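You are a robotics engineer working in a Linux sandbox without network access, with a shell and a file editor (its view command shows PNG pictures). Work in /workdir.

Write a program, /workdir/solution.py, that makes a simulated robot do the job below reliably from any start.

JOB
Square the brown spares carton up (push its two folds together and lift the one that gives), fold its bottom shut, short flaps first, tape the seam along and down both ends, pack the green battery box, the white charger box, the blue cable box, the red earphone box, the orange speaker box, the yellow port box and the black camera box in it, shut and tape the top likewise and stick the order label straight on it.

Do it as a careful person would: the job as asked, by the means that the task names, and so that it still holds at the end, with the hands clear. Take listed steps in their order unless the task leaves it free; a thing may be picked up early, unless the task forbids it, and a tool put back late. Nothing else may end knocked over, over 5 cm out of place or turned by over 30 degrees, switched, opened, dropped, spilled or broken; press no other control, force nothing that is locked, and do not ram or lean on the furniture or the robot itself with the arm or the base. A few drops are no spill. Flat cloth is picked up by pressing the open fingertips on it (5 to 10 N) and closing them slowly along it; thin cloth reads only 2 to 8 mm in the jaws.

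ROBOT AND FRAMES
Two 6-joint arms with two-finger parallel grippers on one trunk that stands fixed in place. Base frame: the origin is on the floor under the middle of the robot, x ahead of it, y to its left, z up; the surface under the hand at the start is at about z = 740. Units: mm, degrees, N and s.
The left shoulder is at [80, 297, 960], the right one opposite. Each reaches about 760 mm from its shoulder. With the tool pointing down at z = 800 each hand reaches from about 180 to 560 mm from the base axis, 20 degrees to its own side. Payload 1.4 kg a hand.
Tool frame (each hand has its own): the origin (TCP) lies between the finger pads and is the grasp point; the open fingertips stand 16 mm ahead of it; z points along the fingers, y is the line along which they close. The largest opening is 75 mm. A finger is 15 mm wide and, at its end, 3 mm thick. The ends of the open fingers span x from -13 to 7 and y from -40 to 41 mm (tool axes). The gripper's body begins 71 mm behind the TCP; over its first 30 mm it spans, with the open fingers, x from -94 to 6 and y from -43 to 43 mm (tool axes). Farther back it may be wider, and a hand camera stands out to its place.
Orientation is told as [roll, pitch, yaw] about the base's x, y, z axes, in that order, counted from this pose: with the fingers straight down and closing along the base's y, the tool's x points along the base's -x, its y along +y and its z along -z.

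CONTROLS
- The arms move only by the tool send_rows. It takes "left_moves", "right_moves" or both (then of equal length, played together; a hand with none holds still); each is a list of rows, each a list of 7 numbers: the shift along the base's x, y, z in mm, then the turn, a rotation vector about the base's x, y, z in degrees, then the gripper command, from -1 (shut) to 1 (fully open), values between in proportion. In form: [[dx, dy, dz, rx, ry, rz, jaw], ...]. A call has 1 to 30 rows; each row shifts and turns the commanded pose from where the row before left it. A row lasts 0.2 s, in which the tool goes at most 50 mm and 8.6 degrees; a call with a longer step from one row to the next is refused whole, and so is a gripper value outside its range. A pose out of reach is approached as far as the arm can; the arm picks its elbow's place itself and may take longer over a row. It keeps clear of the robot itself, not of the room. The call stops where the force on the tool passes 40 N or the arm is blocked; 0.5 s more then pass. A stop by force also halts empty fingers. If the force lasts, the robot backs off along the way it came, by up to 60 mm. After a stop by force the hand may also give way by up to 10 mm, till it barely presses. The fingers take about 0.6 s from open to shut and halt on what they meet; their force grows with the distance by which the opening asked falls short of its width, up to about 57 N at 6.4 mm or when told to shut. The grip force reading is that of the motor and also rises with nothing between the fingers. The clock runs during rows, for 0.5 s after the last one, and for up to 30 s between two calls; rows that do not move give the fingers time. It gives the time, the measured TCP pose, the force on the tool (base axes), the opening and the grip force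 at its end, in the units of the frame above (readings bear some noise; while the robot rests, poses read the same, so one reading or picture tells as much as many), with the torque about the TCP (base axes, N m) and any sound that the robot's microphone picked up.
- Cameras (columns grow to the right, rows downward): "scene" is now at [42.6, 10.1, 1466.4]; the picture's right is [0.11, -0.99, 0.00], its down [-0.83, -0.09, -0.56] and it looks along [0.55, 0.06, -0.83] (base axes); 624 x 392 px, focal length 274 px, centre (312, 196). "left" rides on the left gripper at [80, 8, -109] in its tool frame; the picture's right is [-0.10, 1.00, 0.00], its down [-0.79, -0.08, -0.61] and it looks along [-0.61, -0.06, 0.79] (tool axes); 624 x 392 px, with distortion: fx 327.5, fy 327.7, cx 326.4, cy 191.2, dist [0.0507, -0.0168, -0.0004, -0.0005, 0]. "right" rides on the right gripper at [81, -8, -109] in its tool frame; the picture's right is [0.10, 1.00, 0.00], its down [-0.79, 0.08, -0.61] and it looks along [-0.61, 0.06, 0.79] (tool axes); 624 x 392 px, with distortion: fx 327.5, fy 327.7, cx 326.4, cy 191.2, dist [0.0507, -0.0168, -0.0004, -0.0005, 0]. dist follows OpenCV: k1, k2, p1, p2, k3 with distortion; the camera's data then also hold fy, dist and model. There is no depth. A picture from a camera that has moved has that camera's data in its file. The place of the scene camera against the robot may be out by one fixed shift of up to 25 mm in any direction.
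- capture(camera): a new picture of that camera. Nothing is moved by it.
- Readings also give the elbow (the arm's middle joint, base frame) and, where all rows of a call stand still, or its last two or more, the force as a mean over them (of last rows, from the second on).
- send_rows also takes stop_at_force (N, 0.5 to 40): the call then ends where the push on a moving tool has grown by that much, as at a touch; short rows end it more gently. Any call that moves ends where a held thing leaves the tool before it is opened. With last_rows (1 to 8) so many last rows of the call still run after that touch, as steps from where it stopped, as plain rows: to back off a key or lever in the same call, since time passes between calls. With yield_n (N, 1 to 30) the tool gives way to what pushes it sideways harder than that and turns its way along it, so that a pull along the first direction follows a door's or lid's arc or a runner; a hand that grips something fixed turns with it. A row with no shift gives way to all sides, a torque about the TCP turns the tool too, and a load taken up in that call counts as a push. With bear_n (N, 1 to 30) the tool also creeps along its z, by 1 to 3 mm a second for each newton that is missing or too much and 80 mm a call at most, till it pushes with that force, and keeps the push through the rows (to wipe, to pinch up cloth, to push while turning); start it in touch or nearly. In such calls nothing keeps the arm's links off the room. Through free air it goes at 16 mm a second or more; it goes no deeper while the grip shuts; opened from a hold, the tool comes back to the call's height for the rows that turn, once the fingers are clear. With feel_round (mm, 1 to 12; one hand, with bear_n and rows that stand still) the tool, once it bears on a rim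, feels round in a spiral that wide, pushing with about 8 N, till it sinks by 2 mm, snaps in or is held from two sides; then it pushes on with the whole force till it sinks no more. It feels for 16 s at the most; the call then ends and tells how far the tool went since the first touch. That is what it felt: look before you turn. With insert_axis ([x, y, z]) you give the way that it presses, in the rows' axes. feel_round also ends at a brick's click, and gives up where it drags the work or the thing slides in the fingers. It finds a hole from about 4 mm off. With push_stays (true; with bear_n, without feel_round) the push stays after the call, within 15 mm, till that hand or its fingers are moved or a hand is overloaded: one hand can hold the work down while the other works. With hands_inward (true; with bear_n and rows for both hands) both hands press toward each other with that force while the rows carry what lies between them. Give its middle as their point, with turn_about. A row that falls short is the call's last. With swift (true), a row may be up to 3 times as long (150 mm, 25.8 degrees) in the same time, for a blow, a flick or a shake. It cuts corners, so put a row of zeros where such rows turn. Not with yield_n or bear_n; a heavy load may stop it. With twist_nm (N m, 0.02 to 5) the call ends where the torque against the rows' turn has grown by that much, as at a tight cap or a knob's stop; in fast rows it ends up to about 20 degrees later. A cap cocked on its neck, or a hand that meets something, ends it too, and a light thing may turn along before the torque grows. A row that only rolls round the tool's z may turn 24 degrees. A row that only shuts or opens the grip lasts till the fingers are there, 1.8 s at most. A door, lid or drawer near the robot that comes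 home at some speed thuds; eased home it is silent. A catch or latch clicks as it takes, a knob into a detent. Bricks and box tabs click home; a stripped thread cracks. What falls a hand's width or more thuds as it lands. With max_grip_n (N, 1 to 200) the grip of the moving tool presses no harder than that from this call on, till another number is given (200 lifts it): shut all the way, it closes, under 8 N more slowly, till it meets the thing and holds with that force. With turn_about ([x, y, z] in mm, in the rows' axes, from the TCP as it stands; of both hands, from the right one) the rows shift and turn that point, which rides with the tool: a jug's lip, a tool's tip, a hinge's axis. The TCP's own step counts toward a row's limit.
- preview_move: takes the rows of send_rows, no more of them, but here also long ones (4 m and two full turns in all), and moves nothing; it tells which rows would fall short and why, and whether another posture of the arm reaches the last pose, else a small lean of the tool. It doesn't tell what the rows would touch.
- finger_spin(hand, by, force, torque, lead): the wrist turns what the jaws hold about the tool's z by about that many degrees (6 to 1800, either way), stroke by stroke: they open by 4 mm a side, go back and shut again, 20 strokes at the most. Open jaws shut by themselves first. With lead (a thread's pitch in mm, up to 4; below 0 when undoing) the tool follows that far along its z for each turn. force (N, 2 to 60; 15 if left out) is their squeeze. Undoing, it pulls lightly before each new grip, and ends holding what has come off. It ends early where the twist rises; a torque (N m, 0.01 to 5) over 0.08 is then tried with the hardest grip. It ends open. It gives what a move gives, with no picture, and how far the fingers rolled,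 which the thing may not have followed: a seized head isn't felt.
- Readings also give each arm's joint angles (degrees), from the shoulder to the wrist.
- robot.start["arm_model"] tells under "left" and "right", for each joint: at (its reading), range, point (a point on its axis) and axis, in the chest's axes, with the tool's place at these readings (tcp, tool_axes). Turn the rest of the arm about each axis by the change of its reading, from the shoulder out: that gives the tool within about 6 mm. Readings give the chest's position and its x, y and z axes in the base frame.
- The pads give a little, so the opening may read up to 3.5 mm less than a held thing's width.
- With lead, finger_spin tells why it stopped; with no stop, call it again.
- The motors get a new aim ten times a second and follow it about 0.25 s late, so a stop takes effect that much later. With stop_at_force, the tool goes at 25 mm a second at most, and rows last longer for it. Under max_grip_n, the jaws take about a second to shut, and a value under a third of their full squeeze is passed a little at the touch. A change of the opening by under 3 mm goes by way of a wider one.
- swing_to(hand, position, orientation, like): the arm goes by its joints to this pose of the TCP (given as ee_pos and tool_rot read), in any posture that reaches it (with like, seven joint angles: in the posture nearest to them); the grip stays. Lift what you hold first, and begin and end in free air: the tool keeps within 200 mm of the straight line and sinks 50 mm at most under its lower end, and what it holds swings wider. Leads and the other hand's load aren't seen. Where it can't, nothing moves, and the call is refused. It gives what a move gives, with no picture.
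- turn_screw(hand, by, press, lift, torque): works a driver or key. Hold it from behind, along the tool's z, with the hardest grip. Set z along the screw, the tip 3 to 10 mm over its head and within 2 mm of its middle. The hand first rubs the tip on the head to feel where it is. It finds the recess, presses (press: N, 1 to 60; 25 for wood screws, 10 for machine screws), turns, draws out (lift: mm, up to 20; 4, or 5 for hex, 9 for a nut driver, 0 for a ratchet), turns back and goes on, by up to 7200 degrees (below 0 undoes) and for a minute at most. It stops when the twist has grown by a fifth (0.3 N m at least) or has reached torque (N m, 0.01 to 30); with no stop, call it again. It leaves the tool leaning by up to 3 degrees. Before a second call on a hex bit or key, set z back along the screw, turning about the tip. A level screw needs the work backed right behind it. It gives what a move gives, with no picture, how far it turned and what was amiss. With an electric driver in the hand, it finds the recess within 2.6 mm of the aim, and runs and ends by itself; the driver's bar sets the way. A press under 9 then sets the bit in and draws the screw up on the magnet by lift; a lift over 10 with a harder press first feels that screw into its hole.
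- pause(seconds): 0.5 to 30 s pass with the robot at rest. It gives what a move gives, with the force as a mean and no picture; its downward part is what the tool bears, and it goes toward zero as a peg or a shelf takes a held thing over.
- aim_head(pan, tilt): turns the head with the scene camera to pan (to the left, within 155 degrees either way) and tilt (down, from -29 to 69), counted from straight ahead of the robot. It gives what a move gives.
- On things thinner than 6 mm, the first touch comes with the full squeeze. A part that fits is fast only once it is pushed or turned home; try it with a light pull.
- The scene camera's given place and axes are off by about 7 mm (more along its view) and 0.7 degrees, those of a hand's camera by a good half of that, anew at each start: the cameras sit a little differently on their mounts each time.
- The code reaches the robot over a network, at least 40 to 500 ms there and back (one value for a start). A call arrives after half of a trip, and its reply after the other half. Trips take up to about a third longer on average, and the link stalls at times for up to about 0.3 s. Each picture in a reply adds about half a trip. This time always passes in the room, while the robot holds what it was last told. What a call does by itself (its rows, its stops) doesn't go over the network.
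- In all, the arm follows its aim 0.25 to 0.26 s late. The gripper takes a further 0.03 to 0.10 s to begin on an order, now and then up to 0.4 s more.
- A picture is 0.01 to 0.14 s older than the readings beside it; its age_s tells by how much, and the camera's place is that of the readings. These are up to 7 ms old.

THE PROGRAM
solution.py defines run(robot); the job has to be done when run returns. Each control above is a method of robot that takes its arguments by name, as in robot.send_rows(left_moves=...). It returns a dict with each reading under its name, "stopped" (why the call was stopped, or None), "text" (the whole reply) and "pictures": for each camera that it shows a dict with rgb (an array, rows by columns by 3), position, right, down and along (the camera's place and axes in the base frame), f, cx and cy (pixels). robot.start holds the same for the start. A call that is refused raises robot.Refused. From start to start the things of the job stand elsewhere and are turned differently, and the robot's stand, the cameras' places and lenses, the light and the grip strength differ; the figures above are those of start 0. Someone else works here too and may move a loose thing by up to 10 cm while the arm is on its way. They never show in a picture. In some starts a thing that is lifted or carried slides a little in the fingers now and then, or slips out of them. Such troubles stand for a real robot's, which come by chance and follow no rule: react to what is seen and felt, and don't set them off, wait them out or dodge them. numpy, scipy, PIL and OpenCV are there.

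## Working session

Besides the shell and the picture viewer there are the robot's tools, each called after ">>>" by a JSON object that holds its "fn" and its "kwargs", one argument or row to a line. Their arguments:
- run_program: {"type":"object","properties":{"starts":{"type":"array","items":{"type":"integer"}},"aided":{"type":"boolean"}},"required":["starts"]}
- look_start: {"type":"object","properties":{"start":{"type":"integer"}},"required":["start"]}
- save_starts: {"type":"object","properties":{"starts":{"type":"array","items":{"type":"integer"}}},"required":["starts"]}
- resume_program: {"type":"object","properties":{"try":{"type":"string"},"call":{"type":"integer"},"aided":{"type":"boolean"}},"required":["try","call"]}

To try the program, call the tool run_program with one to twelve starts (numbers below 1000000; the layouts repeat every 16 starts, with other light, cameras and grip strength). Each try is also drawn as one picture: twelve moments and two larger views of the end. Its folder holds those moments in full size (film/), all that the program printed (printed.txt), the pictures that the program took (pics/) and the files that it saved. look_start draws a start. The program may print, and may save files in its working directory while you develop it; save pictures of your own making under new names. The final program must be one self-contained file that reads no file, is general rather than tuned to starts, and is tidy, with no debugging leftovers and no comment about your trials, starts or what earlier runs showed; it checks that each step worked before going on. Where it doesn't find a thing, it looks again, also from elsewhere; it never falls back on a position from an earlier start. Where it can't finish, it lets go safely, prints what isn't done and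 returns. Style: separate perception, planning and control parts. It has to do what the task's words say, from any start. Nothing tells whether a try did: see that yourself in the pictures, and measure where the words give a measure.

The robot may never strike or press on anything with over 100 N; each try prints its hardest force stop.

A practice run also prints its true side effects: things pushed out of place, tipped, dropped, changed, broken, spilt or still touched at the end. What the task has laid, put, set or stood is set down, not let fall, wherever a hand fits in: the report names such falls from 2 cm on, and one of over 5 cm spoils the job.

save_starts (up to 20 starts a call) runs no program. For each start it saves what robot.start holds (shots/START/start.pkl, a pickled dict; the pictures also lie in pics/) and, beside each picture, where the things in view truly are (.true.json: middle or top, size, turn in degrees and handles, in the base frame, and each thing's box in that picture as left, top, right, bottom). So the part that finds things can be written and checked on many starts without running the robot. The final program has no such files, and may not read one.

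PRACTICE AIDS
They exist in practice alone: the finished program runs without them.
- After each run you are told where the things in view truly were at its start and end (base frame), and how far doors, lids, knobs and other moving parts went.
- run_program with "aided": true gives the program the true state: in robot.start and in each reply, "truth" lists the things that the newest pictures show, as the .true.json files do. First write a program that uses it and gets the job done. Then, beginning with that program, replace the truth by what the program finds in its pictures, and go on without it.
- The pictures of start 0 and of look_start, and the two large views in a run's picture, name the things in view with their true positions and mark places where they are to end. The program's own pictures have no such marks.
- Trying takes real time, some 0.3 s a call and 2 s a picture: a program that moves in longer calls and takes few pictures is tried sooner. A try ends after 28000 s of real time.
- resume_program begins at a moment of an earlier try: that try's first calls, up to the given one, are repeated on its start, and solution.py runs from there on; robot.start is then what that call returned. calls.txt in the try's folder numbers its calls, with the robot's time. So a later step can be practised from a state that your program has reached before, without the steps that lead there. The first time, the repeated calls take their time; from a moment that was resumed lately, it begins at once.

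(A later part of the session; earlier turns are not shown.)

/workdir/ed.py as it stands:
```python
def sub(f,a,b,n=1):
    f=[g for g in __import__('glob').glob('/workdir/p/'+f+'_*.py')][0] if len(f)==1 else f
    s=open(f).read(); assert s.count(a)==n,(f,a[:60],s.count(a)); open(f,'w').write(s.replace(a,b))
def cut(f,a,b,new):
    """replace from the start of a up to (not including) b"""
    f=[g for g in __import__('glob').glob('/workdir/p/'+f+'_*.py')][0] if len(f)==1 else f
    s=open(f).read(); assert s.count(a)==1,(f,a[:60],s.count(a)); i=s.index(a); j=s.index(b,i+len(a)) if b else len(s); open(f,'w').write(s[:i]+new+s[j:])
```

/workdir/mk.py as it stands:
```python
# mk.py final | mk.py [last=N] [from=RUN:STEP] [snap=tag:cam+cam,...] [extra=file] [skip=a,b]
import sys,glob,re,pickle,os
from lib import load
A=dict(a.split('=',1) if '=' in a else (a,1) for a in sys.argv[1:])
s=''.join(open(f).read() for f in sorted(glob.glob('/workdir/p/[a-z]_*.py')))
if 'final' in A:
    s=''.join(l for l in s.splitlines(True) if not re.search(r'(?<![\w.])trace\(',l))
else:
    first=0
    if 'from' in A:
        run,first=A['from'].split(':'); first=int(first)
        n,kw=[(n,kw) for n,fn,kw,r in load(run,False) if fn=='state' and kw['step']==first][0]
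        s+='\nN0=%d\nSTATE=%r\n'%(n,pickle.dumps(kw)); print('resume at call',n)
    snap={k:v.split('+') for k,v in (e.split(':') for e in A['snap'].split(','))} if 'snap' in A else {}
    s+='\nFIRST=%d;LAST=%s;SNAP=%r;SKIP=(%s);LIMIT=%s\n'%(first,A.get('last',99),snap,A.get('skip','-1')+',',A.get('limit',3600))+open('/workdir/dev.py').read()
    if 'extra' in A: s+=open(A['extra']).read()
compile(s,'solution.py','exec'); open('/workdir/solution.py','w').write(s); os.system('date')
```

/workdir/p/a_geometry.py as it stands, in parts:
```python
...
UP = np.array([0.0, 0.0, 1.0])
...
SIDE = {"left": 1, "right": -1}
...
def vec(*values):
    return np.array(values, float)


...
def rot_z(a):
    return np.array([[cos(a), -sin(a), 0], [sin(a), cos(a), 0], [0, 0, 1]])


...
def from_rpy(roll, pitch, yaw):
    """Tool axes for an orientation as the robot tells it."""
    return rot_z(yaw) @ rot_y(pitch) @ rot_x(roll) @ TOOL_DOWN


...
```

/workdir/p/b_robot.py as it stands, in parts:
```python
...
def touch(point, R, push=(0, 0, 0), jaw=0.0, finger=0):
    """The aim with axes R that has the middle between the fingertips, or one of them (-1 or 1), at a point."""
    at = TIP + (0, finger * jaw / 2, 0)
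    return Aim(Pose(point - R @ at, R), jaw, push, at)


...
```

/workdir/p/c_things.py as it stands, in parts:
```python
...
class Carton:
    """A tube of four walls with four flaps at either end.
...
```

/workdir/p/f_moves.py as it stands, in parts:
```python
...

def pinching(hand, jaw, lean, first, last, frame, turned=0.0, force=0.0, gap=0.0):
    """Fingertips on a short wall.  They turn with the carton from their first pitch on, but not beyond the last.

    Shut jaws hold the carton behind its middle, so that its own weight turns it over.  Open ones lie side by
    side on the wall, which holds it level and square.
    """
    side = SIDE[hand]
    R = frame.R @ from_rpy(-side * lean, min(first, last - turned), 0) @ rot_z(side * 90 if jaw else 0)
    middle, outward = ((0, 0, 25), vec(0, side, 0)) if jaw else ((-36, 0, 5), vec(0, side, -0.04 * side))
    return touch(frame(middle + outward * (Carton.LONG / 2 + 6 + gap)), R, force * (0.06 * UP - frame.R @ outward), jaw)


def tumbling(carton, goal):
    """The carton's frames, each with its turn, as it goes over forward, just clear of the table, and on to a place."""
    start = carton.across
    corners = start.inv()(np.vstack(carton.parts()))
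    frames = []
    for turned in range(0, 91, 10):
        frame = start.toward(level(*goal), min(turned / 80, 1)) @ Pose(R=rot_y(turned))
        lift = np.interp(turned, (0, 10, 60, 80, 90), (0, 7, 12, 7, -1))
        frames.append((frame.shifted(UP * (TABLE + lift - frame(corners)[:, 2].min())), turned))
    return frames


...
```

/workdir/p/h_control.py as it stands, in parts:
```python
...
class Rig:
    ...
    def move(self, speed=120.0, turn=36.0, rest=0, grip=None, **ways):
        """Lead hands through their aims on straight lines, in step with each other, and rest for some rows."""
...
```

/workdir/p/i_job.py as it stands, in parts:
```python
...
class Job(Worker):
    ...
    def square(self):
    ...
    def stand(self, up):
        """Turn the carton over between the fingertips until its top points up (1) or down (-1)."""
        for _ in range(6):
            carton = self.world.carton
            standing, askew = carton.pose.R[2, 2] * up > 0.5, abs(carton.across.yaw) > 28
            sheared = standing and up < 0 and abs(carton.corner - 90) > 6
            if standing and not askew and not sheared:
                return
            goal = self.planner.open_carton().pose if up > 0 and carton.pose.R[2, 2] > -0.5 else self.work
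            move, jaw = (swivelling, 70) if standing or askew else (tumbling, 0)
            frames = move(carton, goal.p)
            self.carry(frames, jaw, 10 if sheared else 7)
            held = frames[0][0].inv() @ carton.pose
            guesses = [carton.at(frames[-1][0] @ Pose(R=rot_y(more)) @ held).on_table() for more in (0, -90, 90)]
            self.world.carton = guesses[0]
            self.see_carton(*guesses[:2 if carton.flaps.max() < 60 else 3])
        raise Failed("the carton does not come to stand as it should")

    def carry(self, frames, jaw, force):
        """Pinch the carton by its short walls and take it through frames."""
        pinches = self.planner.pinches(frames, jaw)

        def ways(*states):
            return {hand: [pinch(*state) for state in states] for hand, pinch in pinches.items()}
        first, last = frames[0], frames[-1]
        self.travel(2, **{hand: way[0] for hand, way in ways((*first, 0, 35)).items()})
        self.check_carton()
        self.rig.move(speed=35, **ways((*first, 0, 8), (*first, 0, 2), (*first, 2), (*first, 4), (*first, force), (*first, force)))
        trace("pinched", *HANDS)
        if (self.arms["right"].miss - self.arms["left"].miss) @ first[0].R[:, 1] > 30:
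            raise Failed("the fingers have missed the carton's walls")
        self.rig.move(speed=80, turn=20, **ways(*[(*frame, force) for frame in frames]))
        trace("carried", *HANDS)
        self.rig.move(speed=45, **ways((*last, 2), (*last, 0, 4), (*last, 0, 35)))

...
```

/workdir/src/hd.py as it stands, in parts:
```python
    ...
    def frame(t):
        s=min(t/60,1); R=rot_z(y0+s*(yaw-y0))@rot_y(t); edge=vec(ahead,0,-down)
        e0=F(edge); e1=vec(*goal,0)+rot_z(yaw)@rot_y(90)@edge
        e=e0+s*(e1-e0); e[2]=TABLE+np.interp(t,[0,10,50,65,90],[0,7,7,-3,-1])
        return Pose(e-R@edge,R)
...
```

```bash
cd /workdir && cat p/g_plan.py
```

```text
# ======================================================================================================
# Planning: choosing postures, places and routes
# ======================================================================================================

def gun_load(grasp):
    return Load(Gun.WEIGHT, grasp.inv()(Gun.MASS_CENTRE), Gun.blocks(grasp.inv()))


def box_load(box, grasp):
    return Load(0.6, grasp.inv().p, [box.at(grasp.inv())])


def best_of(choices, rate, enough=9.0):
    """The first choice that rates high enough, or else the best one; and its rating."""
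    best = (None, -np.inf)
    for choice in choices:
        rating = rate(choice)
        if rating > best[1]:
            best = (choice, rating)
        if rating >= enough:
            break
    return best


class Planner:
    """Chooses how each move is made, so that the joints reach and nothing is hit."""

    # For each box, in the order of packing: its possible places across the carton, and what it goes on.
    STOWAGE = {"green": ((30,), "end"), "blue": ((-31, 30), "end"), "yellow": ((-28, 28), "end"), "red": ((34,), "floor"),
               "white": ((-28,), "floor"), "black": ((34,), "red"), "orange": ((-28,), "white")}
    ROUTE_ROOM = 25.0

    def __init__(self, world, arms):
        self.world, self.arms = world, arms

    # ---- rating

    def judge(self, touched=(), ignored=(), extra=()):
        """A function that tells how much room (mm) or joint travel (degrees), whichever is less, aims leave a hand.

        The fingers may touch the table and the things named in touched.
        """
        for_fingers = Solids(self.world.obstacles("table", *touched, *ignored) + list(extra))
        for_body = Solids(self.world.obstacles(*ignored) + list(extra))

        def ease(hand, aims, load=Load()):
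            kin = self.arms[hand].kin
            postures = [kin.inverse(aim.pose) for aim in aims]
            margin = min(kin.margin(q) for q in postures) - 1
            if margin < 0:
                return margin - 20
            balls = [np.vstack([kin.balls(q, aim.jaw), carried(aim.pose, load.balls)]) for q, aim in zip(postures, aims)]
            return min(margin, for_fingers.clearance(np.vstack([b[:FINGER_BALLS] for b in balls])),
                       for_body.clearance(np.vstack([b[FINGER_BALLS:] for b in balls])))
        return ease

    def choose(self, hand, move, choices, states, ease=None):
        """A move with its first arguments bound to the choice that suits all of the states."""
        ease = ease or self.judge(ignored=["carton"])
        choice, rating = best_of(choices, lambda choice: ease(hand, [move(*choice, *state) for state in states]))
        trace("choose", hand, getattr(move, "func", move).__name__, choice, rating)
        if rating < 0:
            raise Failed(f"the {hand} hand has no room for its move")
        return partial(move, *choice)

    # ---- routes

    def route(self, hand, start, goal, jaw, other):
        """Postures that lead a hand from one posture to an aim, clear of the things and of the other arm's balls."""
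        arm = self.arms[hand]
        end = arm.kin.inverse(goal.pose)
        if arm.kin.margin(end) < -2:
            raise Failed(f"the {hand} hand cannot reach {goal.pose.p.round()}")
        solids = Solids(self.world.obstacles())

        def room(q):
            balls = arm.balls(q, jaw)
            return min(solids.clearance(balls), between(balls, other) - 10)

        first, last = room(start) - 3, room(end) - 3

        def spare(path):
            worst = 0.0
            for index in sorted(range(1, len(path) - 1), key=lambda index: index % 4):
                worst = min(worst, room(path[index]) - min(self.ROUTE_ROOM, first + 3 * index, last + 3 * (len(path) - 1 - index)))
                if worst < -20:
                    break
            return worst

        path, rating = best_of((self.spaced(arm.kin, [start, *vias, end]) for vias in self.detours(hand, start, end)), spare, -1.0)
        if rating < -1: trace("route", hand, rating)
        if rating < -15:
            raise Failed(f"the {hand} hand finds no clear way to {goal.pose.p.round()}")
        return path

    def detours(self, hand, start, end):
        """Lists of postures to go by, the plainest first."""
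        kin = self.arms[hand].kin

        def raised(q, by):
            above = kin.inverse(kin.forward(q).shifted(UP * by))
            return above if kin.margin(above) > 2 else np.clip(q - vec(0, by / 12, by / 8, 0, 0, 0), kin.LOW + 25 * np.eye(6)[2], kin.HIGH)

        yield []
        for by in (60, 130, 220):
            yield from ([raised((start + end) / 2, by)], [raised(start, by)], [raised(end, by)], [raised(start, by), raised(end, by)])
        rest = kin.inverse(resting(hand).pose)
        for by in (60, 150):
            yield [raised(start, by), rest, raised(end, by)]
        chance = np.random.default_rng(0)
        for _ in range(60):
            yield [np.clip(raised(q, 80) + chance.normal(size=6) * (20, 10, 15, 25, 25, 20), kin.LOW + 25, kin.HIGH - 5) for q in (start, end)]

    @staticmethod
    def spaced(kin, corners):
        """Postures along straight lines between the given ones, half a row apart at full speed."""
        path = [corners[0]]
        for a, b in zip(corners, corners[1:]):
            poses = [kin.forward(q) for q in np.linspace(a, b, 4)]
            far, turn = np.max([one.gap(two) for one, two in zip(poses, poses[1:])], axis=0) * 3
            path += list(np.linspace(a, b, 2 + int(max(far / 22, turn / 3.9, np.abs(b - a).max() / 4)))[1:])

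    def apart(self, paths):
        """Whether both arms can go their ways at the same time."""
        return all(between(*[self.arms[hand].balls(path[round(share * (len(path) - 1))], OPEN) for hand, path in paths.items()]) > 30
                   for share in np.linspace(0.05, 0.95, 14))

    # ---- looking

    def view(self, hand, target, distance):
        heading = self.heading(hand, target)
        choices = [(0, pitch, heading + turn) for pitch in (15, 5, -5, -15, -25, -35) for turn in (0, -40, 40)]
        return self.choose(hand, viewing, choices, [(distance, target)], lambda *way: self.judge()(*way) / 2)(distance, target)

    def calibration_views(self, hand):
        """Views of the flat carton from postures that differ widely in every joint."""
        side, ease, views = SIDE[hand], self.judge(), []
        for roll, pitch, yaw, distance, aside in ((-35, 10, 0, 340, 60), (-50, 30, 50, 360, 0), (-10, -20, 55, 300, 80),
                                                  (10, 50, 90, 300, 80), (25, 40, -110, 300, 80), (10, -20, -110, 300, 80)):
            target = self.world.carton.pose.p + (0, side * aside, 0)
            nudges = sorted(itertools.product((0, -12, 12), (0, -12, 12), (0, -15, 15)), key=np.count_nonzero)
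            view, rating = best_of((viewing(side * roll + a, pitch + b, side * yaw + c, distance, target) for a, b, c in nudges),
                                   lambda aim: ease(hand, [aim, aim.shifted(-UP * 25)]), 5.0)
            if rating > 1:
                views.append(view)
        return views

    @staticmethod
    def nearer(point):
        return "left" if point[1] > 0 else "right"

    def heading(self, hand, point):
        return atan2(*(point - self.arms[hand].kin.base)[1::-1])

    # ---- the carton

    def work_place(self):
        """The level frame on the table where the carton is worked on, with x along the seam as it is taped."""
        table = self.world.table.p
        x, y = max(420, table[0] - World.TABLE_SIZE[0] / 2 + 140), np.clip(table[1] + 55, -20, 20)
        ease = self.judge(ignored=["carton", "gun", *Box.SIZES])
        heading = np.interp(x, (420, 490), (-27, -36))
        place, rating = best_of((level(x + more, y, TABLE, heading + turn) for more in (0, 15) for turn in (0, -4, 4)),
                                lambda place: min(self.tape_grasp(lid, ease=ease)[1] for lid in self.lids(place)))
        trace("work", place.p, place.yaw, rating)
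        return place

    def open_carton(self):
        """The carton as it is to stand for packing: near the table's edge, where the hands reach down into it."""
        x = max(370, self.world.table.p[0] - World.TABLE_SIZE[0] / 2 + 95)
        return Carton(level(x, -20, TABLE + Carton.LID, 90), flaps=(0, 0, 0, 0, 90, 90, 90, 90))

    @staticmethod
    def lids(work):
        """The carton's upper end at the place of work: upright, and standing on its top flaps."""
        return [work.shifted(UP * (2 * Carton.LID + flaps)) for flaps in (0, Carton.FLAP)]

    def squaring(self, ground, ignored=()):
        """The frame between the places where the folds are pushed, that frame once the walls stand and both hands' moves; and their rating."""
        ease = self.judge(ignored=["carton", *ignored])
        shift = np.clip(ground.p[1] + 20, 0, 70)

        def rated(along):
            first = ground @ Pose((along, 0, 0))
            last = first @ Pose((0, -shift, 0))
            left = best_of((-10, -25, -35, -45), lambda pitch: ease("left", [
                bracing(pitch, first, 2, 0, 8, 50), bracing(pitch, first, 2, 0, 5), bracing(pitch, first, 2, 0, -25),
                bracing(pitch, last, 95, 0, 0, 20), bracing(pitch, last, 95, 0, 130, 150)]))
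            right = best_of(itertools.product((-20, -32, -42), (24, 18)), lambda choice: ease("right", [
                caging(*choice, first, 2, 0, 0, 12, 60), caging(*choice, first, 2, 0, 0, 12), caging(*choice, first, 60),
                caging(*choice, last, 95), caging(*choice, last, 140)]))
            return (first, last, partial(bracing, left[0]), partial(caging, *right[0])), min(left[1], right[1])
        return best_of(map(rated, (0, -25, 25)), lambda plan: plan[1], 6.0)[0]

    def flat_place(self):
        """Where the flat carton has to lie to leave the right hand room beside the gun."""
        places = (self.world.carton.ground @ Pose((0, aside, 0)) for aside in (0, 20, 35, 50, 65))
        return best_of(places, lambda ground: self.squaring(ground, Box.SIZES)[1], 4.0)[0]

    def carton_slide(self, ground):
        """The left hand's move that draws the flat carton to a place, and the points on it where that begins and ends."""
        points = [frame((0, 60, 12)) for frame in (self.world.carton.ground, ground @ Pose((0, 8, 0)))]
        postures = [(from_rpy(0, pitch, 0),) for pitch in (-10, -25, -40)]
        return self.choose("left", sliding, postures, [(point, 0, high) for point in points for high in (0, 45)]), *points

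    def pinches(self, frames, jaw):
        """For each hand, how it pinches the carton through its frames."""
        if frames[-1][1]:
            pitches = sorted(itertools.product(range(-80, -39, 5), range(-25, 31, 5)), key=lambda pair: abs(pair[1] - pair[0] - 80))
        else:
            pitches = [(pitch, pitch) for pitch in (-20, -35, -5, -50, 10, -65, 25, -80)]
        choices = [(jaw, lean, *pair) for pair in pitches for lean in ((55, 65) if jaw else (37, 30, 24))]
        states = [(*frames[0], 0, 35), *frames[::2], frames[-1], (*frames[-1], 0, 35)]
        return {hand: self.choose(hand, partial(pinching, hand), choices, states) for hand in HANDS}

    def short_folds(self, lid):
        states = [(lid, *state) for state in SHORT_FOLD[::2] + SHORT_RELEASE[-1:]]
        return {hand: self.choose(hand, partial(folding_short, hand), [(12,), (17,), (22,), (27,)], states) for hand in HANDS}

    def long_folds(self, lid):
        states = [(lid, 0, 0, 40), (lid, 40), (lid, 90)]
        choices = {"left": [(25, -40), (25, -48)], "right": [(45, -10), (45, -22), (45, 5), (38, -30)]}
        return {hand: self.choose(hand, partial(folding_long, hand), choices[hand], states) for hand in HANDS}

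    def flap_grip(self, lids):
        states = [(lids[0], 45, 50), *[(lid,) for lid in lids], (lids[-1], 45, 50)]
        return self.choose("left", gripping_flap, [(side, pitch) for pitch in (-20, -10, -30, -40) for side in (-1, 1)], states)

    def steady(self, lid):
        return partial(self.choose("left", steadying, [(38, -20), (38, -32), (38, -44)], [(lid,)]), lid)

    # ---- the gun and the label

    def tape_grasp(self, lid, places=(), ease=None):
        """The grasp on the gun that suits a stroke over a lid and the places where it lies, and its rating."""
        ease = ease or self.judge(ignored=["carton", "gun"])
        states = TAPE_APPROACH[:2] + (TAPE_UP[-1], TAPE_ALONG[-1], TAPE_ROUND[-1], TAPE_DOWN[-1]) + TAPE_LEAVE[1:]
        return best_of((gun_grasp(pitch, 180) for pitch in (20, 12, 5)), lambda grasp: min(
            [ease("right", [taping(grasp, lid, *state) for state in states], gun_load(grasp))]
            + [ease("right", reaching_gun(place, grasp)) for place in places]), 6.0)

    def carry_grasp(self, places, ease=None):
        """The grasp that takes the gun from one lying place to another, and its rating."""
        ease = ease or self.judge(ignored=["gun"])
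        return best_of((gun_grasp(pitch, 0) for pitch in (30, 20, 10, 0)),
                       lambda grasp: ease("right", [aim for place in places for aim in reaching_gun(place, grasp)]))

    def gun_parking(self, work):
        """Where the gun can lie, turned so that it can be taken for taping, and out of the way of all else."""
        home = self.world.gun
        free = self.judge(ignored=["gun", "carton", *Box.SIZES])
        ease = self.judge(ignored=["gun", "carton", *Box.SIZES], extra=[Block(work, (250, 180, 540))])
        zones = Solids(self.work_zones(work) + self.world.obstacles("table", "gun", "carton", *Box.SIZES))
        boxes = Solids(self.world.boxes.values())
        at_label = np.vstack([carried(holding_label(30, self.world.feeder, *state).pose, hand_balls(26)) for state in LABEL_APPROACH])

        def rate(place):
            balls = np.vstack([block.balls for block in Gun.blocks(place)])
            room = min(zones.clearance(balls) - 5, Solids(Gun.blocks(place)).clearance(at_label) - 5, self.world.on_table(balls[:, :3]))
            if room < 0:
                return room - 50
            rating = min(room, self.carry_grasp([home, place], ease)[1])
            for lid in self.lids(work):
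                grasp, taking = self.tape_grasp(lid, [place], free)
                rating = min(rating, taking + 3, ease("right", reaching_gun(place, grasp)) + 3)
            return rating if boxes.clearance(balls) > 20 else min(rating, 4.0)

        places = [level(x, home.p[1] + dy, home.p[2], yaw) for x in range(380, 521, 20) for dy in range(-60, 101, 15) for yaw in (80, 92, 68, 56)]
        place, rating = best_of(sorted(places, key=lambda place: abs(place.p[0] - 450) + abs(place.p[1] + 390) / 2), rate)
        trace("parking", place.p, place.yaw, rating)
        if rating < 0:
            raise Failed("there is no room to lay the gun ready")
        return place

    def label_moves(self, lid):
        """Where the label goes on the lid, how the right hand holds it and how the left presses it."""
        label, ease = self.world.feeder, self.judge(touched=["feeder", "carton"])

        def rate(choice):
            place, skew = choice
            return ease("right", [holding_label(skew, label, *state) for state in LABEL_APPROACH + LABEL_LIFT]
                        + [holding_label(skew, place, *state) for state in LABEL_LAY + LABEL_LEAVE])
        places = [lid @ Pose((along, -42, 0)) for along in (25, 45, 0)]
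        (place, skew), rating = best_of(itertools.product(places, (30, 38, 45, 22)), rate)
        trace("label", lid.inv()(place.p), skew, rating)
        if rating < 0:
            raise Failed("the label cannot be brought to the carton")
        dab = self.choose("left", dabbing, [(35, -25), (35, -40), (25, -50)], [(place, 45, 60, 60), (place, 45, -25), (place, -45, -25)])
        return place, partial(holding_label, skew), partial(dab, place)

    # ---- the boxes

    @staticmethod
    def work_zones(work):
        """The room on the table that the carton and the gun sweep at the place of work."""
        turning = [Block(level(*work.p, yaw), (265, 195, 200)) for yaw in np.linspace(-90, work.yaw, 5)]
        return turning + [Block(level(*work.p), (290, 265, 200)), Block(work, (380, 70, 200))]

    @staticmethod
    def squaring_zones(ground, work):
        """The room that the fingers need beside the flat carton, and the carton on its way to the place of work."""
        sweep = [Block(ground.toward(level(*work.p), share), (285, 260, 200)) for share in (0.3, 0.6)]
        return sweep + [span(ground, (-45, 35), (-340, 165), (0, 100))]

    def stowing(self, name, hand):
        """The free places for a box in the upright carton.  Each hand reaches the end that is away from its own side."""
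        places, under = self.STOWAGE[name]
        along, high = (73 * SIDE[hand], 2 * Carton.CARD) if under == "end" else (0, Carton.CARD + Box.SIZES.get(under, (0, 0, 0))[2])
        boxes = [Box(name, Pose((along, across, high + Box.SIZES[name][2] / 2 - 2 * Carton.LID))) for across in places]
        packed = self.world.packed.values()
        if name == "blue" and any(box.pose.p[0] < 0 for box in packed) and hand == "right":
            return []
        return [box.at(self.world.carton.lid @ box.pose) for box in boxes if Solids(packed).clearance(box.balls) > -6]

    def packing(self, box):
        """The hand, the grasp, the place in the upright carton and the way there for a box; None if it cannot be taken as it lies."""
        carton = self.world.carton
        ease = self.judge(ignored=["carton", box.name], extra=Carton(carton.pose).panels()[:8])
        pitches = (35, 30, 40) if self.STOWAGE[box.name][1] == "end" else (0, 6, -6)
        hand = self.nearer(box.pose.p)

        def choices():
            for stowed, pitch, turn in itertools.product(self.stowing(box.name, hand), pitches, (0, 180)):
                grasp, place = box_grasp(box, turn, pitch), stowed.at(stowed.pose.moved(0, 0, turn + 90 - 90 * SIDE[hand]))
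                if ease(hand, reaching(box, grasp)) > 3:
                    for last, first in itertools.product((0, 6, 12), (12, 22, 32)):
                        yield hand, grasp, place, lowering(first, last, place, grasp, carton.lid)
        plan, rating = best_of(choices(), lambda plan: ease(hand, plan[3]), 3.5)
        return plan if rating > -3 else None

    def foreseen(self, name, gun):
        """A planner for the time when the named box is to be packed."""
        world, order = copy.copy(self.world), list(self.STOWAGE)
        world.carton, world.gun = self.open_carton(), gun
        world.boxes = {other: box for other, box in world.boxes.items() if other in order[order.index(name):]}
        return Planner(world, self.arms)

    def grasps(self, box):
        """The hands and grasps that can take a box as it lies, the surest first."""
        ease = self.judge(ignored=[box.name])
        hands = [hand for hand in HANDS if box.pose.p[1] * SIDE[hand] > -120]
        for skews, pitch in itertools.product(((0,), (-14, 14), (-27, 27), (-38, 38)), (0, 15, 28, 38, 47)):
            for skew, turn, hand in itertools.product(skews, (0, 180, 90, 270), hands):
                grasp = box_grasp(box, turn + skew, pitch)
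                if box_width(box, grasp) < OPEN - 9 and ease(hand, reaching(box, grasp)) > 3:
                    yield hand, grasp

    def within_reach(self, box):
        """Whether a box can be taken, if need be after it has been drawn nearer."""
        if any(self.grasps(box)):
            return True
        slide = self.slide(box)
        return slide is not None and any(self.grasps(slide[-1]))

    def restaging(self, box, zones, later):
        """The hand, the grasp, a place outside the zones and the way there, for a box that the planner later has to pack; or None."""
        ease = self.judge(ignored=[box.name])
        grasps = list(itertools.islice(self.grasps(box), 3))
        for suits in (later.packing, lambda place: zones and any(later.grasps(place))):
            for hand, grasp in grasps:
                for place in itertools.islice(self.free_places(box, hand, grasp, zones), 300):
                    way = reaching(place, grasp, 16)
                    if ease(hand, way) > 4 and suits(place):
                        return hand, grasp, place, way
        return None

    def free_places(self, box, hand, grasp, zones):
        """A box at places on the table that leave room round it, the handiest first."""
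        x, y = World.TABLE_SIZE[:2] / 2 - 30
        spots = self.world.table(grid((-x, x), (-y, y), box.size[2] / 2, 44).reshape(-1, 3))
        away = np.linalg.norm((spots - self.arms[hand].kin.base)[:, :2], axis=1)
        things = Solids(self.world.obstacles("table", *Box.SIZES) + zones
                        + [Block(other.pose, other.size + 28) for other in self.world.boxes.values() if other.name != box.name])
        rated = []
        for spot, far in zip(spots[away < 640], away[away < 640]):
            room = things.clearance(np.array([(*spot, box.size[1] / 2)]))
            if room > 10:
                rated.append((abs(far - 400) - 4 * min(room, 50), tuple(spot)))
        for (_, spot), turn in itertools.product(sorted(rated), (0, -35, 35, -70, 70)):
            place = box.at(level(*spot, self.heading(hand, vec(*spot)) + turn - atan2(-grasp.R[0, 1], grasp.R[1, 1])))
            if things.clearance(place.balls) > 10:
                yield place

    def slide(self, box):
        """The hand, its move and the place to which a box that is too far to be taken can be drawn; or None."""
        ease, things = self.judge(ignored=[box.name]), Solids(self.world.obstacles("table", box.name))
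        hand = self.nearer(box.pose.p + (0, 50, 0))
        heading = self.heading(hand, box.pose.p)
        least = min(things.clearance(box.balls) - 1, 20)
        postures = [from_rpy(0, -pitch, heading + turn) @ rot_z(spin) for turn in (0, -25, 25) for pitch in (25, 35, 45, 52, 58) for spin in (90, -90)]
        for far, turn in sorted(itertools.product(range(30, 151, 20), range(-60, 61, 15)), key=lambda pull: -pull[0] * cos(pull[1])):
            way = [box.at(box.pose.shifted(rot_z(heading + turn) @ (-far * share, 0, 0))) for share in np.linspace(0, 1, 6)]
            if min(things.clearance(stage.balls) for stage in way) > least and self.world.on_table(way[-1].corners) > 10:
                R, rating = best_of(postures, lambda R: ease(hand, [sliding(R, box.top, 0, 45), sliding(R, box.top), sliding(R, way[-1].top)]))
                if rating > 0:
                    return hand, partial(sliding, R), way[-1]
        return None

    def retreat(self, hand, aim):
        """The short straight move that frees a hand best."""
        back, outward, ease = -aim.pose.R[:, 2], vec(0, SIDE[hand], 0), self.judge()
        ways = [aim.shifted(unit(way) * far) for far in (60, 130, 210) for way in (back + UP * 0.5, UP, UP + outward)]
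        return best_of(ways, lambda way: ease(hand, [way], self.arms[hand].load), 15.0)[0]
```

```bash
cd /workdir && cat p/h_control.py && sed -n 315,332p p/i_job.py && cat t.sh
```

```text
# ======================================================================================================
# Control
# ======================================================================================================

class Stopped(Failed):
    """The robot has ended a move by itself."""


class Arm(ArmModel):
    """Turns aims into commands that allow for the arm's errors, its friction and its softness."""

    FRICTION = vec(0.42, 1.12, 1.0, 1.0, 1.1, 0.97)
    DROOP = vec(0, 0.18, 0.1, 0, 0, 0)

    def __init__(self, hand, start):
        super().__init__(hand)
        self.nominal = Kinematics(hand)
        self.read(start)
        self.mount = self.read_pose.inv() @ Camera(start["pictures"][hand]).pose
        self.restart(self.width)

    def read(self, readings):
        self.joints = np.delete(np.array(readings[self.hand + "_joint angles"], float), 2)
        self.read_pose = Pose(readings[self.hand + "_ee_pos"], from_rpy(*readings[self.hand + "_tool_rot"]))
        self.width = readings[self.hand + "_gripper_width"]

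    def restart(self, jaw):
        """Go on from the measured pose, as the robot does after a stop."""
        self.command, self.sent, self.wanted, self.lead = self.read_pose, self.joints, self.joints, np.zeros(6)
        self.aim = Aim(self.kin.forward(self.wanted), jaw)

    def correct(self, errors):
        self.errors, self.kin = errors, Kinematics(self.hand, errors)
        self.aim = Aim(self.kin.forward(self.wanted), self.aim.jaw)

    @property
    def torque(self):
        """What the joints exert beyond the arm's own weight and friction."""
        return np.radians(self.sent - self.joints - self.lead * self.FRICTION + self.DROOP) * self.STIFFNESS

    @property
    def angles(self):
        return self.joints - slack(self.joints, self.lead) - self.FLEX * self.torque

    @property
    def pose(self):
        return self.kin.forward(self.angles)

    @property
    def miss(self):
        """From where the working point should be to where it is."""
        return self.pose(self.aim.at) - self.aim.pose(self.aim.at)

    def push(self):
        """The force that the hand exerts at its working point."""
        trust = 1 / (np.radians(self.FRICTION) * self.STIFFNESS)
        levers = self.levers(self.angles, self.aim.at)
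        return np.linalg.lstsq(levers * trust[:, None], (self.torque - self.burden(self.angles)) * trust, rcond=None)[0]

    def lacking(self, direction):
        """The further force along a direction that would bring the working point to its aim."""
        levers = self.levers(self.angles, self.aim.at) @ direction
        return -self.miss @ direction / np.sum(1000 * levers ** 2 / self.STIFFNESS)

    def step_to(self, aim):
        """The shift and the turn of the command that lead on to an aim."""
        q = self.kin.inverse(aim.pose)
        if self.kin.margin(q) < -6:
            raise Failed(f"the {self.hand} hand cannot reach {aim.pose.p.round()}")
        self.lead = np.clip(self.lead + (q - self.wanted) / 0.25, -1, 1)
        self.wanted, self.aim = q, aim
        q = q + slack(q, self.lead) + self.lead * self.FRICTION - self.DROOP + self.give(q, aim)
        self.sent = np.clip(q, self.kin.LOW + vec(1, 1, 17, 0.5, 1, 1), self.kin.HIGH - 0.5)
        before, self.command = self.command, self.nominal.forward(self.sent)
        return np.r_[self.command.p - before.p, to_rotvec(self.command.R @ before.R.T)]


class Rig:
    """Both arms."""

    ROW_TIME, ROWS, ROW_SHIFT, ROW_TURN = 0.2, 30, 49.0, 8.4

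    def __init__(self, robot):
        self.robot, self.heard = robot, ""
        self.arms = {hand: Arm(hand, robot.start) for hand in HANDS}
        self.adrift = set()

    def take(self, reply):
        self.heard += str(reply.get("heard", ""))
        for arm in self.arms.values():
            arm.read(reply)
        return reply

    def play(self, tracks, **options):
        """Play one aim a row for each hand in tracks."""
        for hand, track in tracks.items():
            kin = self.arms[hand].kin
            if min(kin.margin(kin.inverse(aim.pose)) for aim in track) < -6:
                raise Failed(f"a move of the {hand} hand leads out of its reach")
        rows = {hand: [] for hand in tracks}
        for aims in zip(*tracks.values()):
            steps = [self.arms[hand].step_to(aim) for hand, aim in zip(tracks, aims)]
            parts = 1 + int(max(max(np.linalg.norm(s[:3]) / self.ROW_SHIFT, np.linalg.norm(s[3:]) / self.ROW_TURN) for s in steps))
            for hand, aim, step in zip(tracks, aims, steps):
                rows[hand] += [[*map(float, step / parts), float(np.clip(2 * aim.jaw / OPEN - 1, -1, 1))]] * parts
        self.heard = ""
        for first in range(0, max(map(len, rows.values())), self.ROWS):
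            reply = self.take(self.robot.send_rows(**{hand + "_moves": rows[hand][first:first + self.ROWS] for hand in rows}, **options))
            short = [hand for hand in tracks if f"{hand} hand out of reach" in reply["text"]]
            if reply["stopped"] or short:
                for hand in tracks:
                    self.arms[hand].restart((rows[hand][first:first + self.ROWS][-1][6] + 1) * OPEN / 2)
                    self.adrift.add(hand)
                raise Stopped(reply["stopped"] or f"the {short[0]} hand fell short of its way")

    def move(self, speed=120.0, turn=36.0, rest=0, grip=None, **ways):
        """Lead hands through their aims on straight lines, in step with each other, and rest for some rows."""
        ways = {hand: [way] if isinstance(way, Aim) else list(way) for hand, way in ways.items()}
        tracks = {hand: [self.arms[hand].aim] for hand in ways}
        for index in range(max(map(len, ways.values()))):
            legs = {hand: (tracks[hand][-1], way[min(index, len(way) - 1)]) for hand, way in ways.items()}
            gaps = [a.pose.gap(b.pose) for a, b in legs.values()]
            count = 1 + int(max(max(far / speed, angle / turn) for far, angle in gaps) / self.ROW_TIME)
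            for hand, (a, b) in legs.items():
                tracks[hand] += [a.toward(b, (k + 1) / count) for k in range(count)]
        self.play({hand: track[1:] + track[-1:] * rest for hand, track in tracks.items()}, **({"max_grip_n": grip} if grip else {}))

    def follow(self, paths, jaws, rest=1):
        """Lead hands along paths of postures, easing in and out."""
        length = max(len(path) for path in paths.values()) - 1
        count = math.ceil(length / 2) + 2
        pace = np.minimum(np.minimum(np.arange(count) + 1.5, np.arange(count)[::-1] + 0.8), 3)
        tracks = {}
        for hand, path in paths.items():
            places = np.cumsum(pace) / pace.sum() * (len(path) - 1)
            postures = np.column_stack([np.interp(places, np.arange(len(path)), joint) for joint in path.T])
            tracks[hand] = [Aim(self.arms[hand].kin.forward(q), jaws[hand]) for q in postures]
        self.play({hand: track + track[-1:] * rest for hand, track in tracks.items()})

    def jaws(self, hand, opening, grip=None):
        """Open or shut a hand where it is.  Returns the opening that it comes to."""
        self.move(rest=3, grip=grip, **{hand: self.arms[hand].aim.opened(opening)})
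        return self.arms[hand].width

    def pause(self, seconds):
        self.take(self.robot.pause(seconds=seconds))

    def anchor(self, hand):
        """After a stop, make the robot's commanded pose the same as the one reckoned here.  The hand must be in free air."""
        if hand in self.adrift:
            arm = self.arms[hand]
            orientation = Rotation.from_matrix(arm.command.R @ TOOL_DOWN).as_euler("xyz", degrees=True)
            self.take(self.robot.swing_to(hand=hand, position=arm.command.p.tolist(), orientation=orientation.tolist(),
                                          like=np.insert(arm.sent, 2, 0).tolist()))
            self.adrift.remove(hand)

    def aim_head(self, pan, tilt):
        self.take(self.robot.aim_head(pan=pan, tilt=tilt))

    def picture(self, camera):
        return self.robot.capture(camera=camera)["pictures"][camera]


            seen = self.see_box(hand, box, 30)
            if seen and np.linalg.norm(seen.top - box.top) < 15:
                self.slide(hand, on_top, seen.top, place.top)
        self.rig.pause(0.5)
        self.see_box(hand, place, 120)
        return True

    def slide(self, hand, on_top, start, end):
        """Draw a thing over the table with the fingertips."""
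        self.rig.move(speed=40, **{hand: [on_top(start, 0, 10), on_top(start, 1), on_top(start, 4), on_top(start, 4)]})
        self.rig.move(speed=40, rest=1, **{hand: on_top(end, 4).pushing(2 * unit(end - start) - 4 * UP)})
        trace("slid", hand)
        self.rig.move(speed=70, **{hand: [on_top(end), on_top(end, 0, 45)]})

    # ---- squaring and turning the carton

    def make_room(self):
        """Draw the flat carton away from the gun, if it lies too close to it."""
#!/bin/bash
# t.sh RUN START FROM TO [exclude regex]
awk -v a=$3 -v b=$4 '{n=substr($1,2)+0; if(n>=a&&n<=b)print}' runs/$(printf %03d $1)_start$2/trace.txt | grep -Ev "choose|${5:-XXX}" | sed -E 's/^(#[0-9]+) [0-9]+s/\1/; s/\(real.*//; s/F\[ */F[/g; s/  +/ /g' | cut -c1-${W:-220}
```

```bash
cd /workdir && cat > e1.py <<'EOF'
from ed import *
cut('f','def pinching(','def tumbling(','''# Ways to pinch the carton: the jaws' opening, the middle between the hands and the slope of the line between them.
# Held behind its middle, the carton goes over by its own weight.  Open fingertips lie side by side, and press it square.
TO_TUMBLE, TO_SWIVEL, TO_SQUARE = (0, (-36, 0, 5), -0.04), (0, (0, 0, 22), 0), (70, (0, 0, 25), 0)


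def pinching(hand, hold, lean, first, last, frame, turned=0.0, force=0.0, gap=0.0):
    """Fingertips on a short wall.  They turn with the carton from their first pitch on, but not beyond the last."""
    side, (jaw, middle, slope) = SIDE[hand], hold
    R = frame.R @ from_rpy(-side * lean, min(first, last - turned), 0) @ rot_z(side * 90 if jaw else 0)
    outward = side * vec(0, 1, slope)
    return touch(frame(middle + outward * (Carton.LONG / 2 + 6 + gap)), R, force * (0.06 * UP - frame.R @ outward), jaw)


''')
sub('g','def pinches(self, frames, jaw):','def pinches(self, frames, hold):')
sub('g','choices = [(jaw, lean, *pair) for pair in pitches for lean in ((55, 65) if jaw else (37, 30, 24))]','choices = [(hold, lean, *pair) for pair in pitches for lean in ((55, 65) if hold is TO_SQUARE else (37, 30, 24))]')
sub('i','''            move, jaw = (swivelling, 70) if standing or askew else (tumbling, 0)
            frames = move(carton, goal.p)
            self.carry(frames, jaw, 10 if sheared else 7)
''','''            hold = TO_SWIVEL if askew else TO_SQUARE if standing else TO_TUMBLE
            frames = (tumbling if hold is TO_TUMBLE else swivelling)(carton, goal.p)
            self.carry(frames, hold)
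''')
sub('i','''    def carry(self, frames, jaw, force):
        """Pinch the carton by its short walls and take it through frames."""
        pinches = self.planner.pinches(frames, jaw)
''','''    def carry(self, frames, hold):
        """Pinch the carton by its short walls and take it through frames."""
        pinches, force = self.planner.pinches(frames, hold), 10 if hold is TO_SQUARE else 7
''')
EOF
PYTHONPATH=. python3 e1.py && grep -n "def tumbling" -B3 p/f_moves.py && export OMP_NUM_THREADS=1 && timeout 550 python3 fake.py all 'XXX' 2>&1 | tail -30
```

```text
56-    return touch(frame(middle + outward * (Carton.LONG / 2 + 6 + gap)), R, force * (0.06 * UP - frame.R @ outward), jaw)
57-
58-
59:def tumbling(carton, goal):
7(7) 21:Stopped, as the right hand has no room for its move. 
```

```bash
cd /workdir && python3 mk.py from=37_15:4 last=9
```

```text
resume at call 79
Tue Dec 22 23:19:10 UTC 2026
```

>>> {"fn": "resume_program", "kwargs": {
  "try": "037_start15",
  "call": 79,
  "aided": true
}}

```text
start 15: the program ran to its end; ended at 582 s after 166 calls; force stops 0; side effects: none; picture: runs/040_start15/film.png
truly, at the start (base frame, mm): brown spares carton middle [442.0, 14.0, 742.0], turned -76.0 degrees; green battery box middle [480.0, 229.0, 749.0], turned -152.0 degrees; brown spares carton inside top [398.0, 3.0, 828.0], turned -76.0 degrees; white charger box middle [363.0, 198.0, 757.0], turned -40.0 degrees; blue cable box middle [599.0, 231.0, 752.0], turned -86.0 degrees; red earphone box middle [333.0, 285.0, 754.0], turned -99.0 degrees; orange speaker box middle [536.0, 362.0, 753.0], turned -75.0 degrees; yellow port box middle [345.0, -327.0, 750.0], turned -100.0 degrees; black camera box middle [421.0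, 325.0, 751.0], turned 45.0 degrees; order label middle [748.0, -350.0, 815.0], turned -127.0 degrees; brown spares carton front bottom flap middle [351.0, -9.0, 742.0], turned to 0.0 degrees (shut 90.0, open 0.0); brown spares carton left bottom flap middle [346.0, 26.0, 749.0], turned to 0.0 degrees (shut 90.0, open 0.0); brown spares carton back bottom flap middle [393.0, -174.0, 752.0], turned to 0.0 degrees (shut 90.0, open 0.0); brown spares carton left wall middle [433.0, 48.0, 749.0], turned to 2.0 degrees (shut 90.0, open 0.0); brown spares carton back wall middle [484.0, -151.0, 752.0], turned to 178.0 degrees (shut 90.0, open 0.0); brown spares carton left top flap middle [520.0, 70.0, 749.0], turned to 0.0 degrees (shut 90.0, open 0.0)
truly, at the end (base frame, mm): brown spares carton middle [456.0, -24.0, 792.0], turned -92.0 degrees; green battery box middle [479.0, 248.0, 749.0], turned -162.0 degrees; brown spares carton inside top [369.0, -21.0, 748.0], turned -92.0 degrees; white charger box middle [339.0, 393.0, 757.0], turned -72.0 degrees; blue cable box middle [599.0, 231.0, 752.0], turned -86.0 degrees; red earphone box middle [333.0, 285.0, 754.0], turned -99.0 degrees; orange speaker box middle [536.0, 362.0, 753.0], turned -75.0 degrees; yellow port box middle [345.0, -327.0, 750.0], turned -100.0 degrees; black camera box middle [421.0, 325.0, 751.0], turned 45.0 degrees; order label middle [748.0, -350.0, 815.0], turned -127.0 degrees; brown spares carton right top flap middle [365.0, -145.0, 882.0], turned to 1.4 degrees (shut 90.0, open 0.0); brown spares carton left top flap middle [373.0, 93.0, 882.0], turned to 6.0 degrees (shut 90.0, open 0.0); brown spares carton back top flap middle [282.0, -24.0, 886.0], turned to -0.0 degrees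 (shut 90.0, open 0.0); brown spares carton right wall middle [365.0, -146.0, 792.0], turned to 87.9 degrees (shut 90.0, open 0.0); brown spares carton left wall middle [373.0, 98.0, 792.0], turned to 87.9 degrees (shut 90.0, open 0.0); red tape gun middle [466.0, -369.0, 769.0], turned 92.0 degrees
truly, parts that move: brown spares carton front bottom flap turns from 90 (shut) to 0 (open) degrees: 0 at the start, -0.7 to 90.3 on the way, 90.1 at the end; brown spares carton left bottom flap turns from 90 (shut) to 0 (open) degrees: 0 at the start, 0 to 146.6 on the way, 89.9 at the end; brown spares carton back bottom flap turns from 90 (shut) to 0 (open) degrees: 0 at the start, 0 to 90.3 on the way, 90.2 at the end; brown spares carton left wall turns from 90 (shut) to 0 (open) degrees: 2 at the start, 2 to 93.4 on the way, 87.9 at the end; brown spares carton back wall turns from 90 (shut) to 0 (open) degrees: 178 at the start, 86.6 to 178 on the way, 92.1 at the end; brown spares carton left top flap turns from 90 (shut) to 0 (open) degrees: 0 at the start, 0 to 19.6 on the way, 6 at the end; brown spares carton right bottom flap turns from 90 (shut) to 0 (open) degrees: -0 at the start, -0 to 149.1 on the way, 89.9 at the end; brown spares carton right wall turns from 90 (shut) to 0 (open) degrees: 93.4 at the start, 87.7 to 93.4 on the way, 87.9 at the end
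#167 399s failed the tape does not cover the seam
#245 580s end real 295 cpu 5
```

```bash
cd /workdir && ./t.sh 40 15 0 400 | head -120
```

```text
#79 == 4 stand the carton bottom up 
#81 carton 1 0.84 0.79 [437,-19,828] h-77 Z[1,0,0] a92 f[0,0,0,0] TRUE e[-1,-1,0] r[0,0,0] a93 
#82 pinched L(miss[1,-1,2] F[3. -7.4 -0.4] w0.0) R(miss[-6,1,-5] F[-2.3 5.9 0.5] w0.0)
#83 carried L(miss[-2,-2,6] F[0.5 -7.1 -0.8] w0.0) R(miss[-3,6,10] F[-0.8 6.3 -1. ] w0.0)
#88 carton 3 0.82 0.68 [427,-18,876] h-88 Z[0,0,-1] a88 f[4,0,-1,2] TRUE e[-2,2,-1] r[0,0,0] a87 
#88 == 5 fold the short flaps of the bottom 
#90 carton 1 0.82 0.92 [431,-21,876] h-88 Z[0,0,-1] a87 f[2,1,1,0] TRUE e[2,-1,-1] r[0,0,0] a87 
#91 overbent L(miss[-1,0,5] F[1.2 1.7 -4.4] w0.0) R(miss[0,2,1] F[0.1 -2.8 -1.6] w0.0)
#97 carton 3 0.86 0.66 [431,-18,876] h-89 Z[0,0,-1] a88 f[90,90,-1,1] TRUE e[-2,0,-1] r[0,0,1] a88 lb89 rb91
#97 == 6 turn the bottom's seam to the gun 
#100 flap L(miss[-3,-2,-1] F[0.4 0.5 0.4] w2.4)
#107 carton 3 0.75 0.63 [431,-22,876] h-22 Z[0,0,-1] a87 f[90,90,0,2] TRUE e[-2,-1,-1] r[0,0,0] a87 lb89 rb90
#107 == 7 lay the tape gun ready 
#110 gun 2 0.68 0.67 [447,-356,769]/5(e2,4,0/1)
#112 took R(miss[-4,-2,0] F[0.1 0.4 0.2] w22.1) 24
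#116 put R(miss[5,2,9] F[-0.5 -0.5 -2.7] w22.1)
#120 gun 1 0.78 0.95 [459,-357,769]/92(?)
#120 == 8 shut and tape the bottom 
#122 carton 1 0.79 0.65 [433,-22,876] h-23 Z[0,0,-1] a86 f[90,90,1,1] TRUE e[0,-1,-1] r[0,0,0] a87 lb89 rb90
#124 long 8 L(miss[-3,0,-2] F[-1.2 -3.6 -0.2] w0.1) R(miss[-2,1,-3] F[1.1 2.2 0.9] w0.0)
#125 long 20 L(miss[0,8,-1] F[-0.4 -6. -3. ] w0.1) R(miss[-4,-3,-2] F[2.3 4.8 -2. ] w0.0)
#126 long 35 L(miss[2,9,1] F[-0.7 -6.9 -5.2] w0.1) R(miss[-3,-1,-2] F[2.1 4.4 -3.2] w0.0)
#127 long 50 L(miss[0,3,-2] F[-1.7 -4.6 -5.1] w0.1) R(miss[-2,0,0] F[1.9 3.8 -4.8] w0.0)
#128 long 65 L(miss[1,3,-3] F[-1.7 -2.5 -5.5] w0.1) R(miss[0,3,2] F[0.2 0.2 -4.5] w0.0)
#129 long 80 L(miss[1,2,-5] F[-1.1 -0.6 -5.1] w0.1) R(miss[1,5,1] F[-1.2 -2.8 -3.9] w0.0)
#130 long 90 L(miss[4,0,4] F[0.2 -0.7 -6.5] w0.1) R(miss[2,4,1] F[-1.8 -3.7 -3.9] w0.0)
#132 held L(miss[3,-3,5] F[0.8 -0.4 -13.4] w37.7)
#135 gun 2 0.75 0.76 [458,-359,769]/92(e-4,5,0/2)
#137 took R(miss[0,-3,1] F[0.1 0.8 -0.7] w22.2) 24
#141 stroke near r[135,-2,-61] F[-0.1 -0.9 1.5] l[-46,21,6] F[1.2 -0.2 -13.7]
#142 stroke stuck r[141,1,-58] F[-5.6 -1. 0.9] l[-47,21,6] F[4.2 -0.3 -13.5]
#143 !! heard: rip, rip
#143 stroke up r[124,-20,10] F[-2.9 0.8 -4.7] l[-46,21,6] F[1.4 -0.2 -13.9]
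#146 !! heard: rip, snap
#146 stroke along r[-111,-2,11] F[1.5 2.7 -8.5] l[8,58,5] F[-0. 0.3 -10.1]
#147 stroke round r[-148,-5,-19] F[1.5 1.8 -1.1] l[8,58,5] F[-0.1 0.3 -14.3]
#148 stroke down r[-141,-3,-62] F[6.8 2. -2.2] l[9,58,4] F[-3.1 0.3 -14.2]
#153 stroke cut r[-149,12,-44] F[6.8 2.3 -4.2] l[9,58,5] F[-3. 0.3 -14.3]
#160 put R(miss[1,1,11] F[-0. 1. -3.3] w22.1)
#167 carton 3 0.84 0.72 [427,-25,876] h-22 Z[0,0,-1] a86 f[90,90,90,90] TRUE e[-2,1,-1] r[0,0,0] a87 bb90 fb90 lb90 rb90
#167 taped (0.40 0.00)
#167 failed the tape does not cover the seam
#174 carton 3 0.85 0.63 [427,-22,876] h-22 Z[0,0,-1] a87 f[90,90,90,90] TRUE e[-2,4,-1] r[0,0,-1] a87 bb90 fb90 lb90 rb90
#175 gun 1 0.80 0.94 [463,-362,769]/93(?)
#177 carton 1 0.84 0.82 [430,-27,876] h-22 Z[0,0,-1] a86 f[90,90,90,90] TRUE e[1,0,-1] r[0,0,0] a87 bb90 fb90 lb90 rb90
#179 long 8 L(miss[-12,-11,0] F[-0.7 -0.3 1.7] w0.0) R(miss[3,7,6] F[0.1 0.3 0.8] w0.0)
#180 long 20 L(miss[-10,-7,-2] F[0.2 0.1 0.5] w0.0) R(miss[-1,3,0] F[-0.4 -1.1 1.3] w0.0)
#181 long 35 L(miss[-10,-4,-2] F[0.3 -0.2 -0. ] w0.0) R(miss[-3,0,-5] F[-0.5 -1.2 1.7] w0.0)
#182 long 50 L(miss[-11,0,-7] F[0.5 -0.5 0. ] w0.0) R(miss[-4,-2,-5] F[0.1 0. 0.2] w0.0)
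#183 long 65 L(miss[-11,4,-10] F[0.3 -0.4 0.1] w0.0) R(miss[-5,-4,-10] F[0.1 -0.3 0.9] w0.0)
#184 long 80 L(miss[-9,6,-8] F[1.3 -1.7 -2. ] w0.0) R(miss[-6,-6,-8] F[0.3 0.6 -0.6] w0.0)
#185 long 90 L(miss[-6,6,3] F[3. -4.2 -5.8] w0.0) R(miss[-3,-3,0] F[0.5 0.7 -1.8] w0.0)
#187 held L(miss[2,-5,6] F[1.2 -0.2 -13.7] w37.5)
#190 gun 2 0.75 0.75 [462,-364,769]/94(e-5,5,0/2)
#192 took R(miss[-1,-5,2] F[-0.2 1.4 -0.7] w22.1) 24
#195 stroke near r[137,-4,-57] F[0.3 0.3 0.2] l[-46,17,6] F[1.5 0.2 -14.1]
#196 stroke stuck r[144,-1,-55] F[-5.7 -0.6 0.7] l[-46,19,6] F[4.3 0.1 -13.7]
#197 !! heard: rip, rip, rip
#197 stroke up r[90,-4,13] F[-0.5 0.1 -5.8] l[-46,18,6] F[1.2 0.1 -13.8]
#200 !! heard: rip, rip, rip, rip
#200 stroke along r[-113,0,12] F[2.4 3.7 -10. ] l[8,59,5] F[0.5 0. -10. ]
#201 stroke round r[-148,-5,-17] F[2.5 2.8 -2.3] l[8,58,5] F[0.3 0.2 -14.1]
#202 !! heard: rip
#202 stroke down r[-137,-7,-60] F[7. 2.7 -2.5] l[8,59,4] F[-3. 0.3 -13.9]
#203 !! heard: snap
#203 stroke cut r[-135,-5,-57] F[8. 3.8 -4.2] l[9,59,4] F[-3. 0.3 -13.9]
#210 put R(miss[-2,-5,4] F[0.3 1.1 -0.6] w22.0)
#217 carton 3 0.85 0.69 [429,-27,876] h-22 Z[0,0,-1] a87 f[90,90,90,90] TRUE e[-1,0,-1] r[0,0,0] a87 bb90 fb90 lb90 rb90
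#217 taped (1.00 1.00)
#217 == 9 stand the carton upright 
#220 carton 1 0.68 0.96 [436,-29,876] h-22 Z[0,0,-1] a80 f[90,90,90,90] TRUE e[6,-2,-1] r[0,0,-1] a87 bb90 fb90 lb90 rb90
#221 pinched L(miss[-6,2,1] F[8.4 -4.9 -3.1] w0.2) R(miss[-4,0,-8] F[-6.1 2.5 1.2] w0.2)
#222 carried L(miss[8,1,4] F[-1.3 -7.5 -0.6] w0.2) R(miss[-12,9,-8] F[4.6 7.3 -0.6] w0.2)
#227 carton 3 0.88 0.66 [434,-18,876] h-92 Z[0,0,-1] a88 f[90,90,90,90] TRUE e[-1,1,-1] r[0,0,1] a87 bb90 fb90 lb90 rb90
#229 carton 1 0.83 0.90 [436,-20,876] h-93 Z[0,0,-1] a87 f[90,90,90,90] TRUE e[1,-1,-1] r[0,0,0] a87 lb90 rb90
#230 pinched L(miss[-2,-4,2] F[-2.7 -4.1 2.7] w0.1) R(miss[-4,3,0] F[-1.5 4.8 1.5] w0.0)
#231 carried L(miss[-1,-3,9] F[0.6 -7.2 -1.4] w0.1) R(miss[-4,5,7] F[-0.7 5.9 0.4] w0.0)
#236 carton 3 0.83 0.77 [425,-21,828] h-89 Z[-1,0,0] a88 f[90,90,90,90] TRUE e[-3,1,0] r[0,0,0] a87 fb90 rb90
#238 carton 1 0.82 0.92 [428,-23,828] h-90 Z[-1,0,0] a88 f[90,90,90,90] TRUE e[-1,-1,0] r[0,0,0] a87 
#239 pinched L(miss[1,-4,5] F[-2.2 -4.5 2.7] w0.2) R(miss[-8,3,-3] F[-2.2 4.3 1.8] w0.0)
#240 carried L(miss[2,-24,45] F[-0.5 -6.6 -8.6] w0.2) R(miss[-3,-1,7] F[-0.8 8.2 -1.4] w0.0)
#245 carton 3 0.80 0.80 [363,-26,792] h-91 Z[0,0,1] a87 f[8,2,3,1] TRUE e[-2,0,0] r[0,0,0] a87 lt6
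#245 end real 295 cpu 5
```

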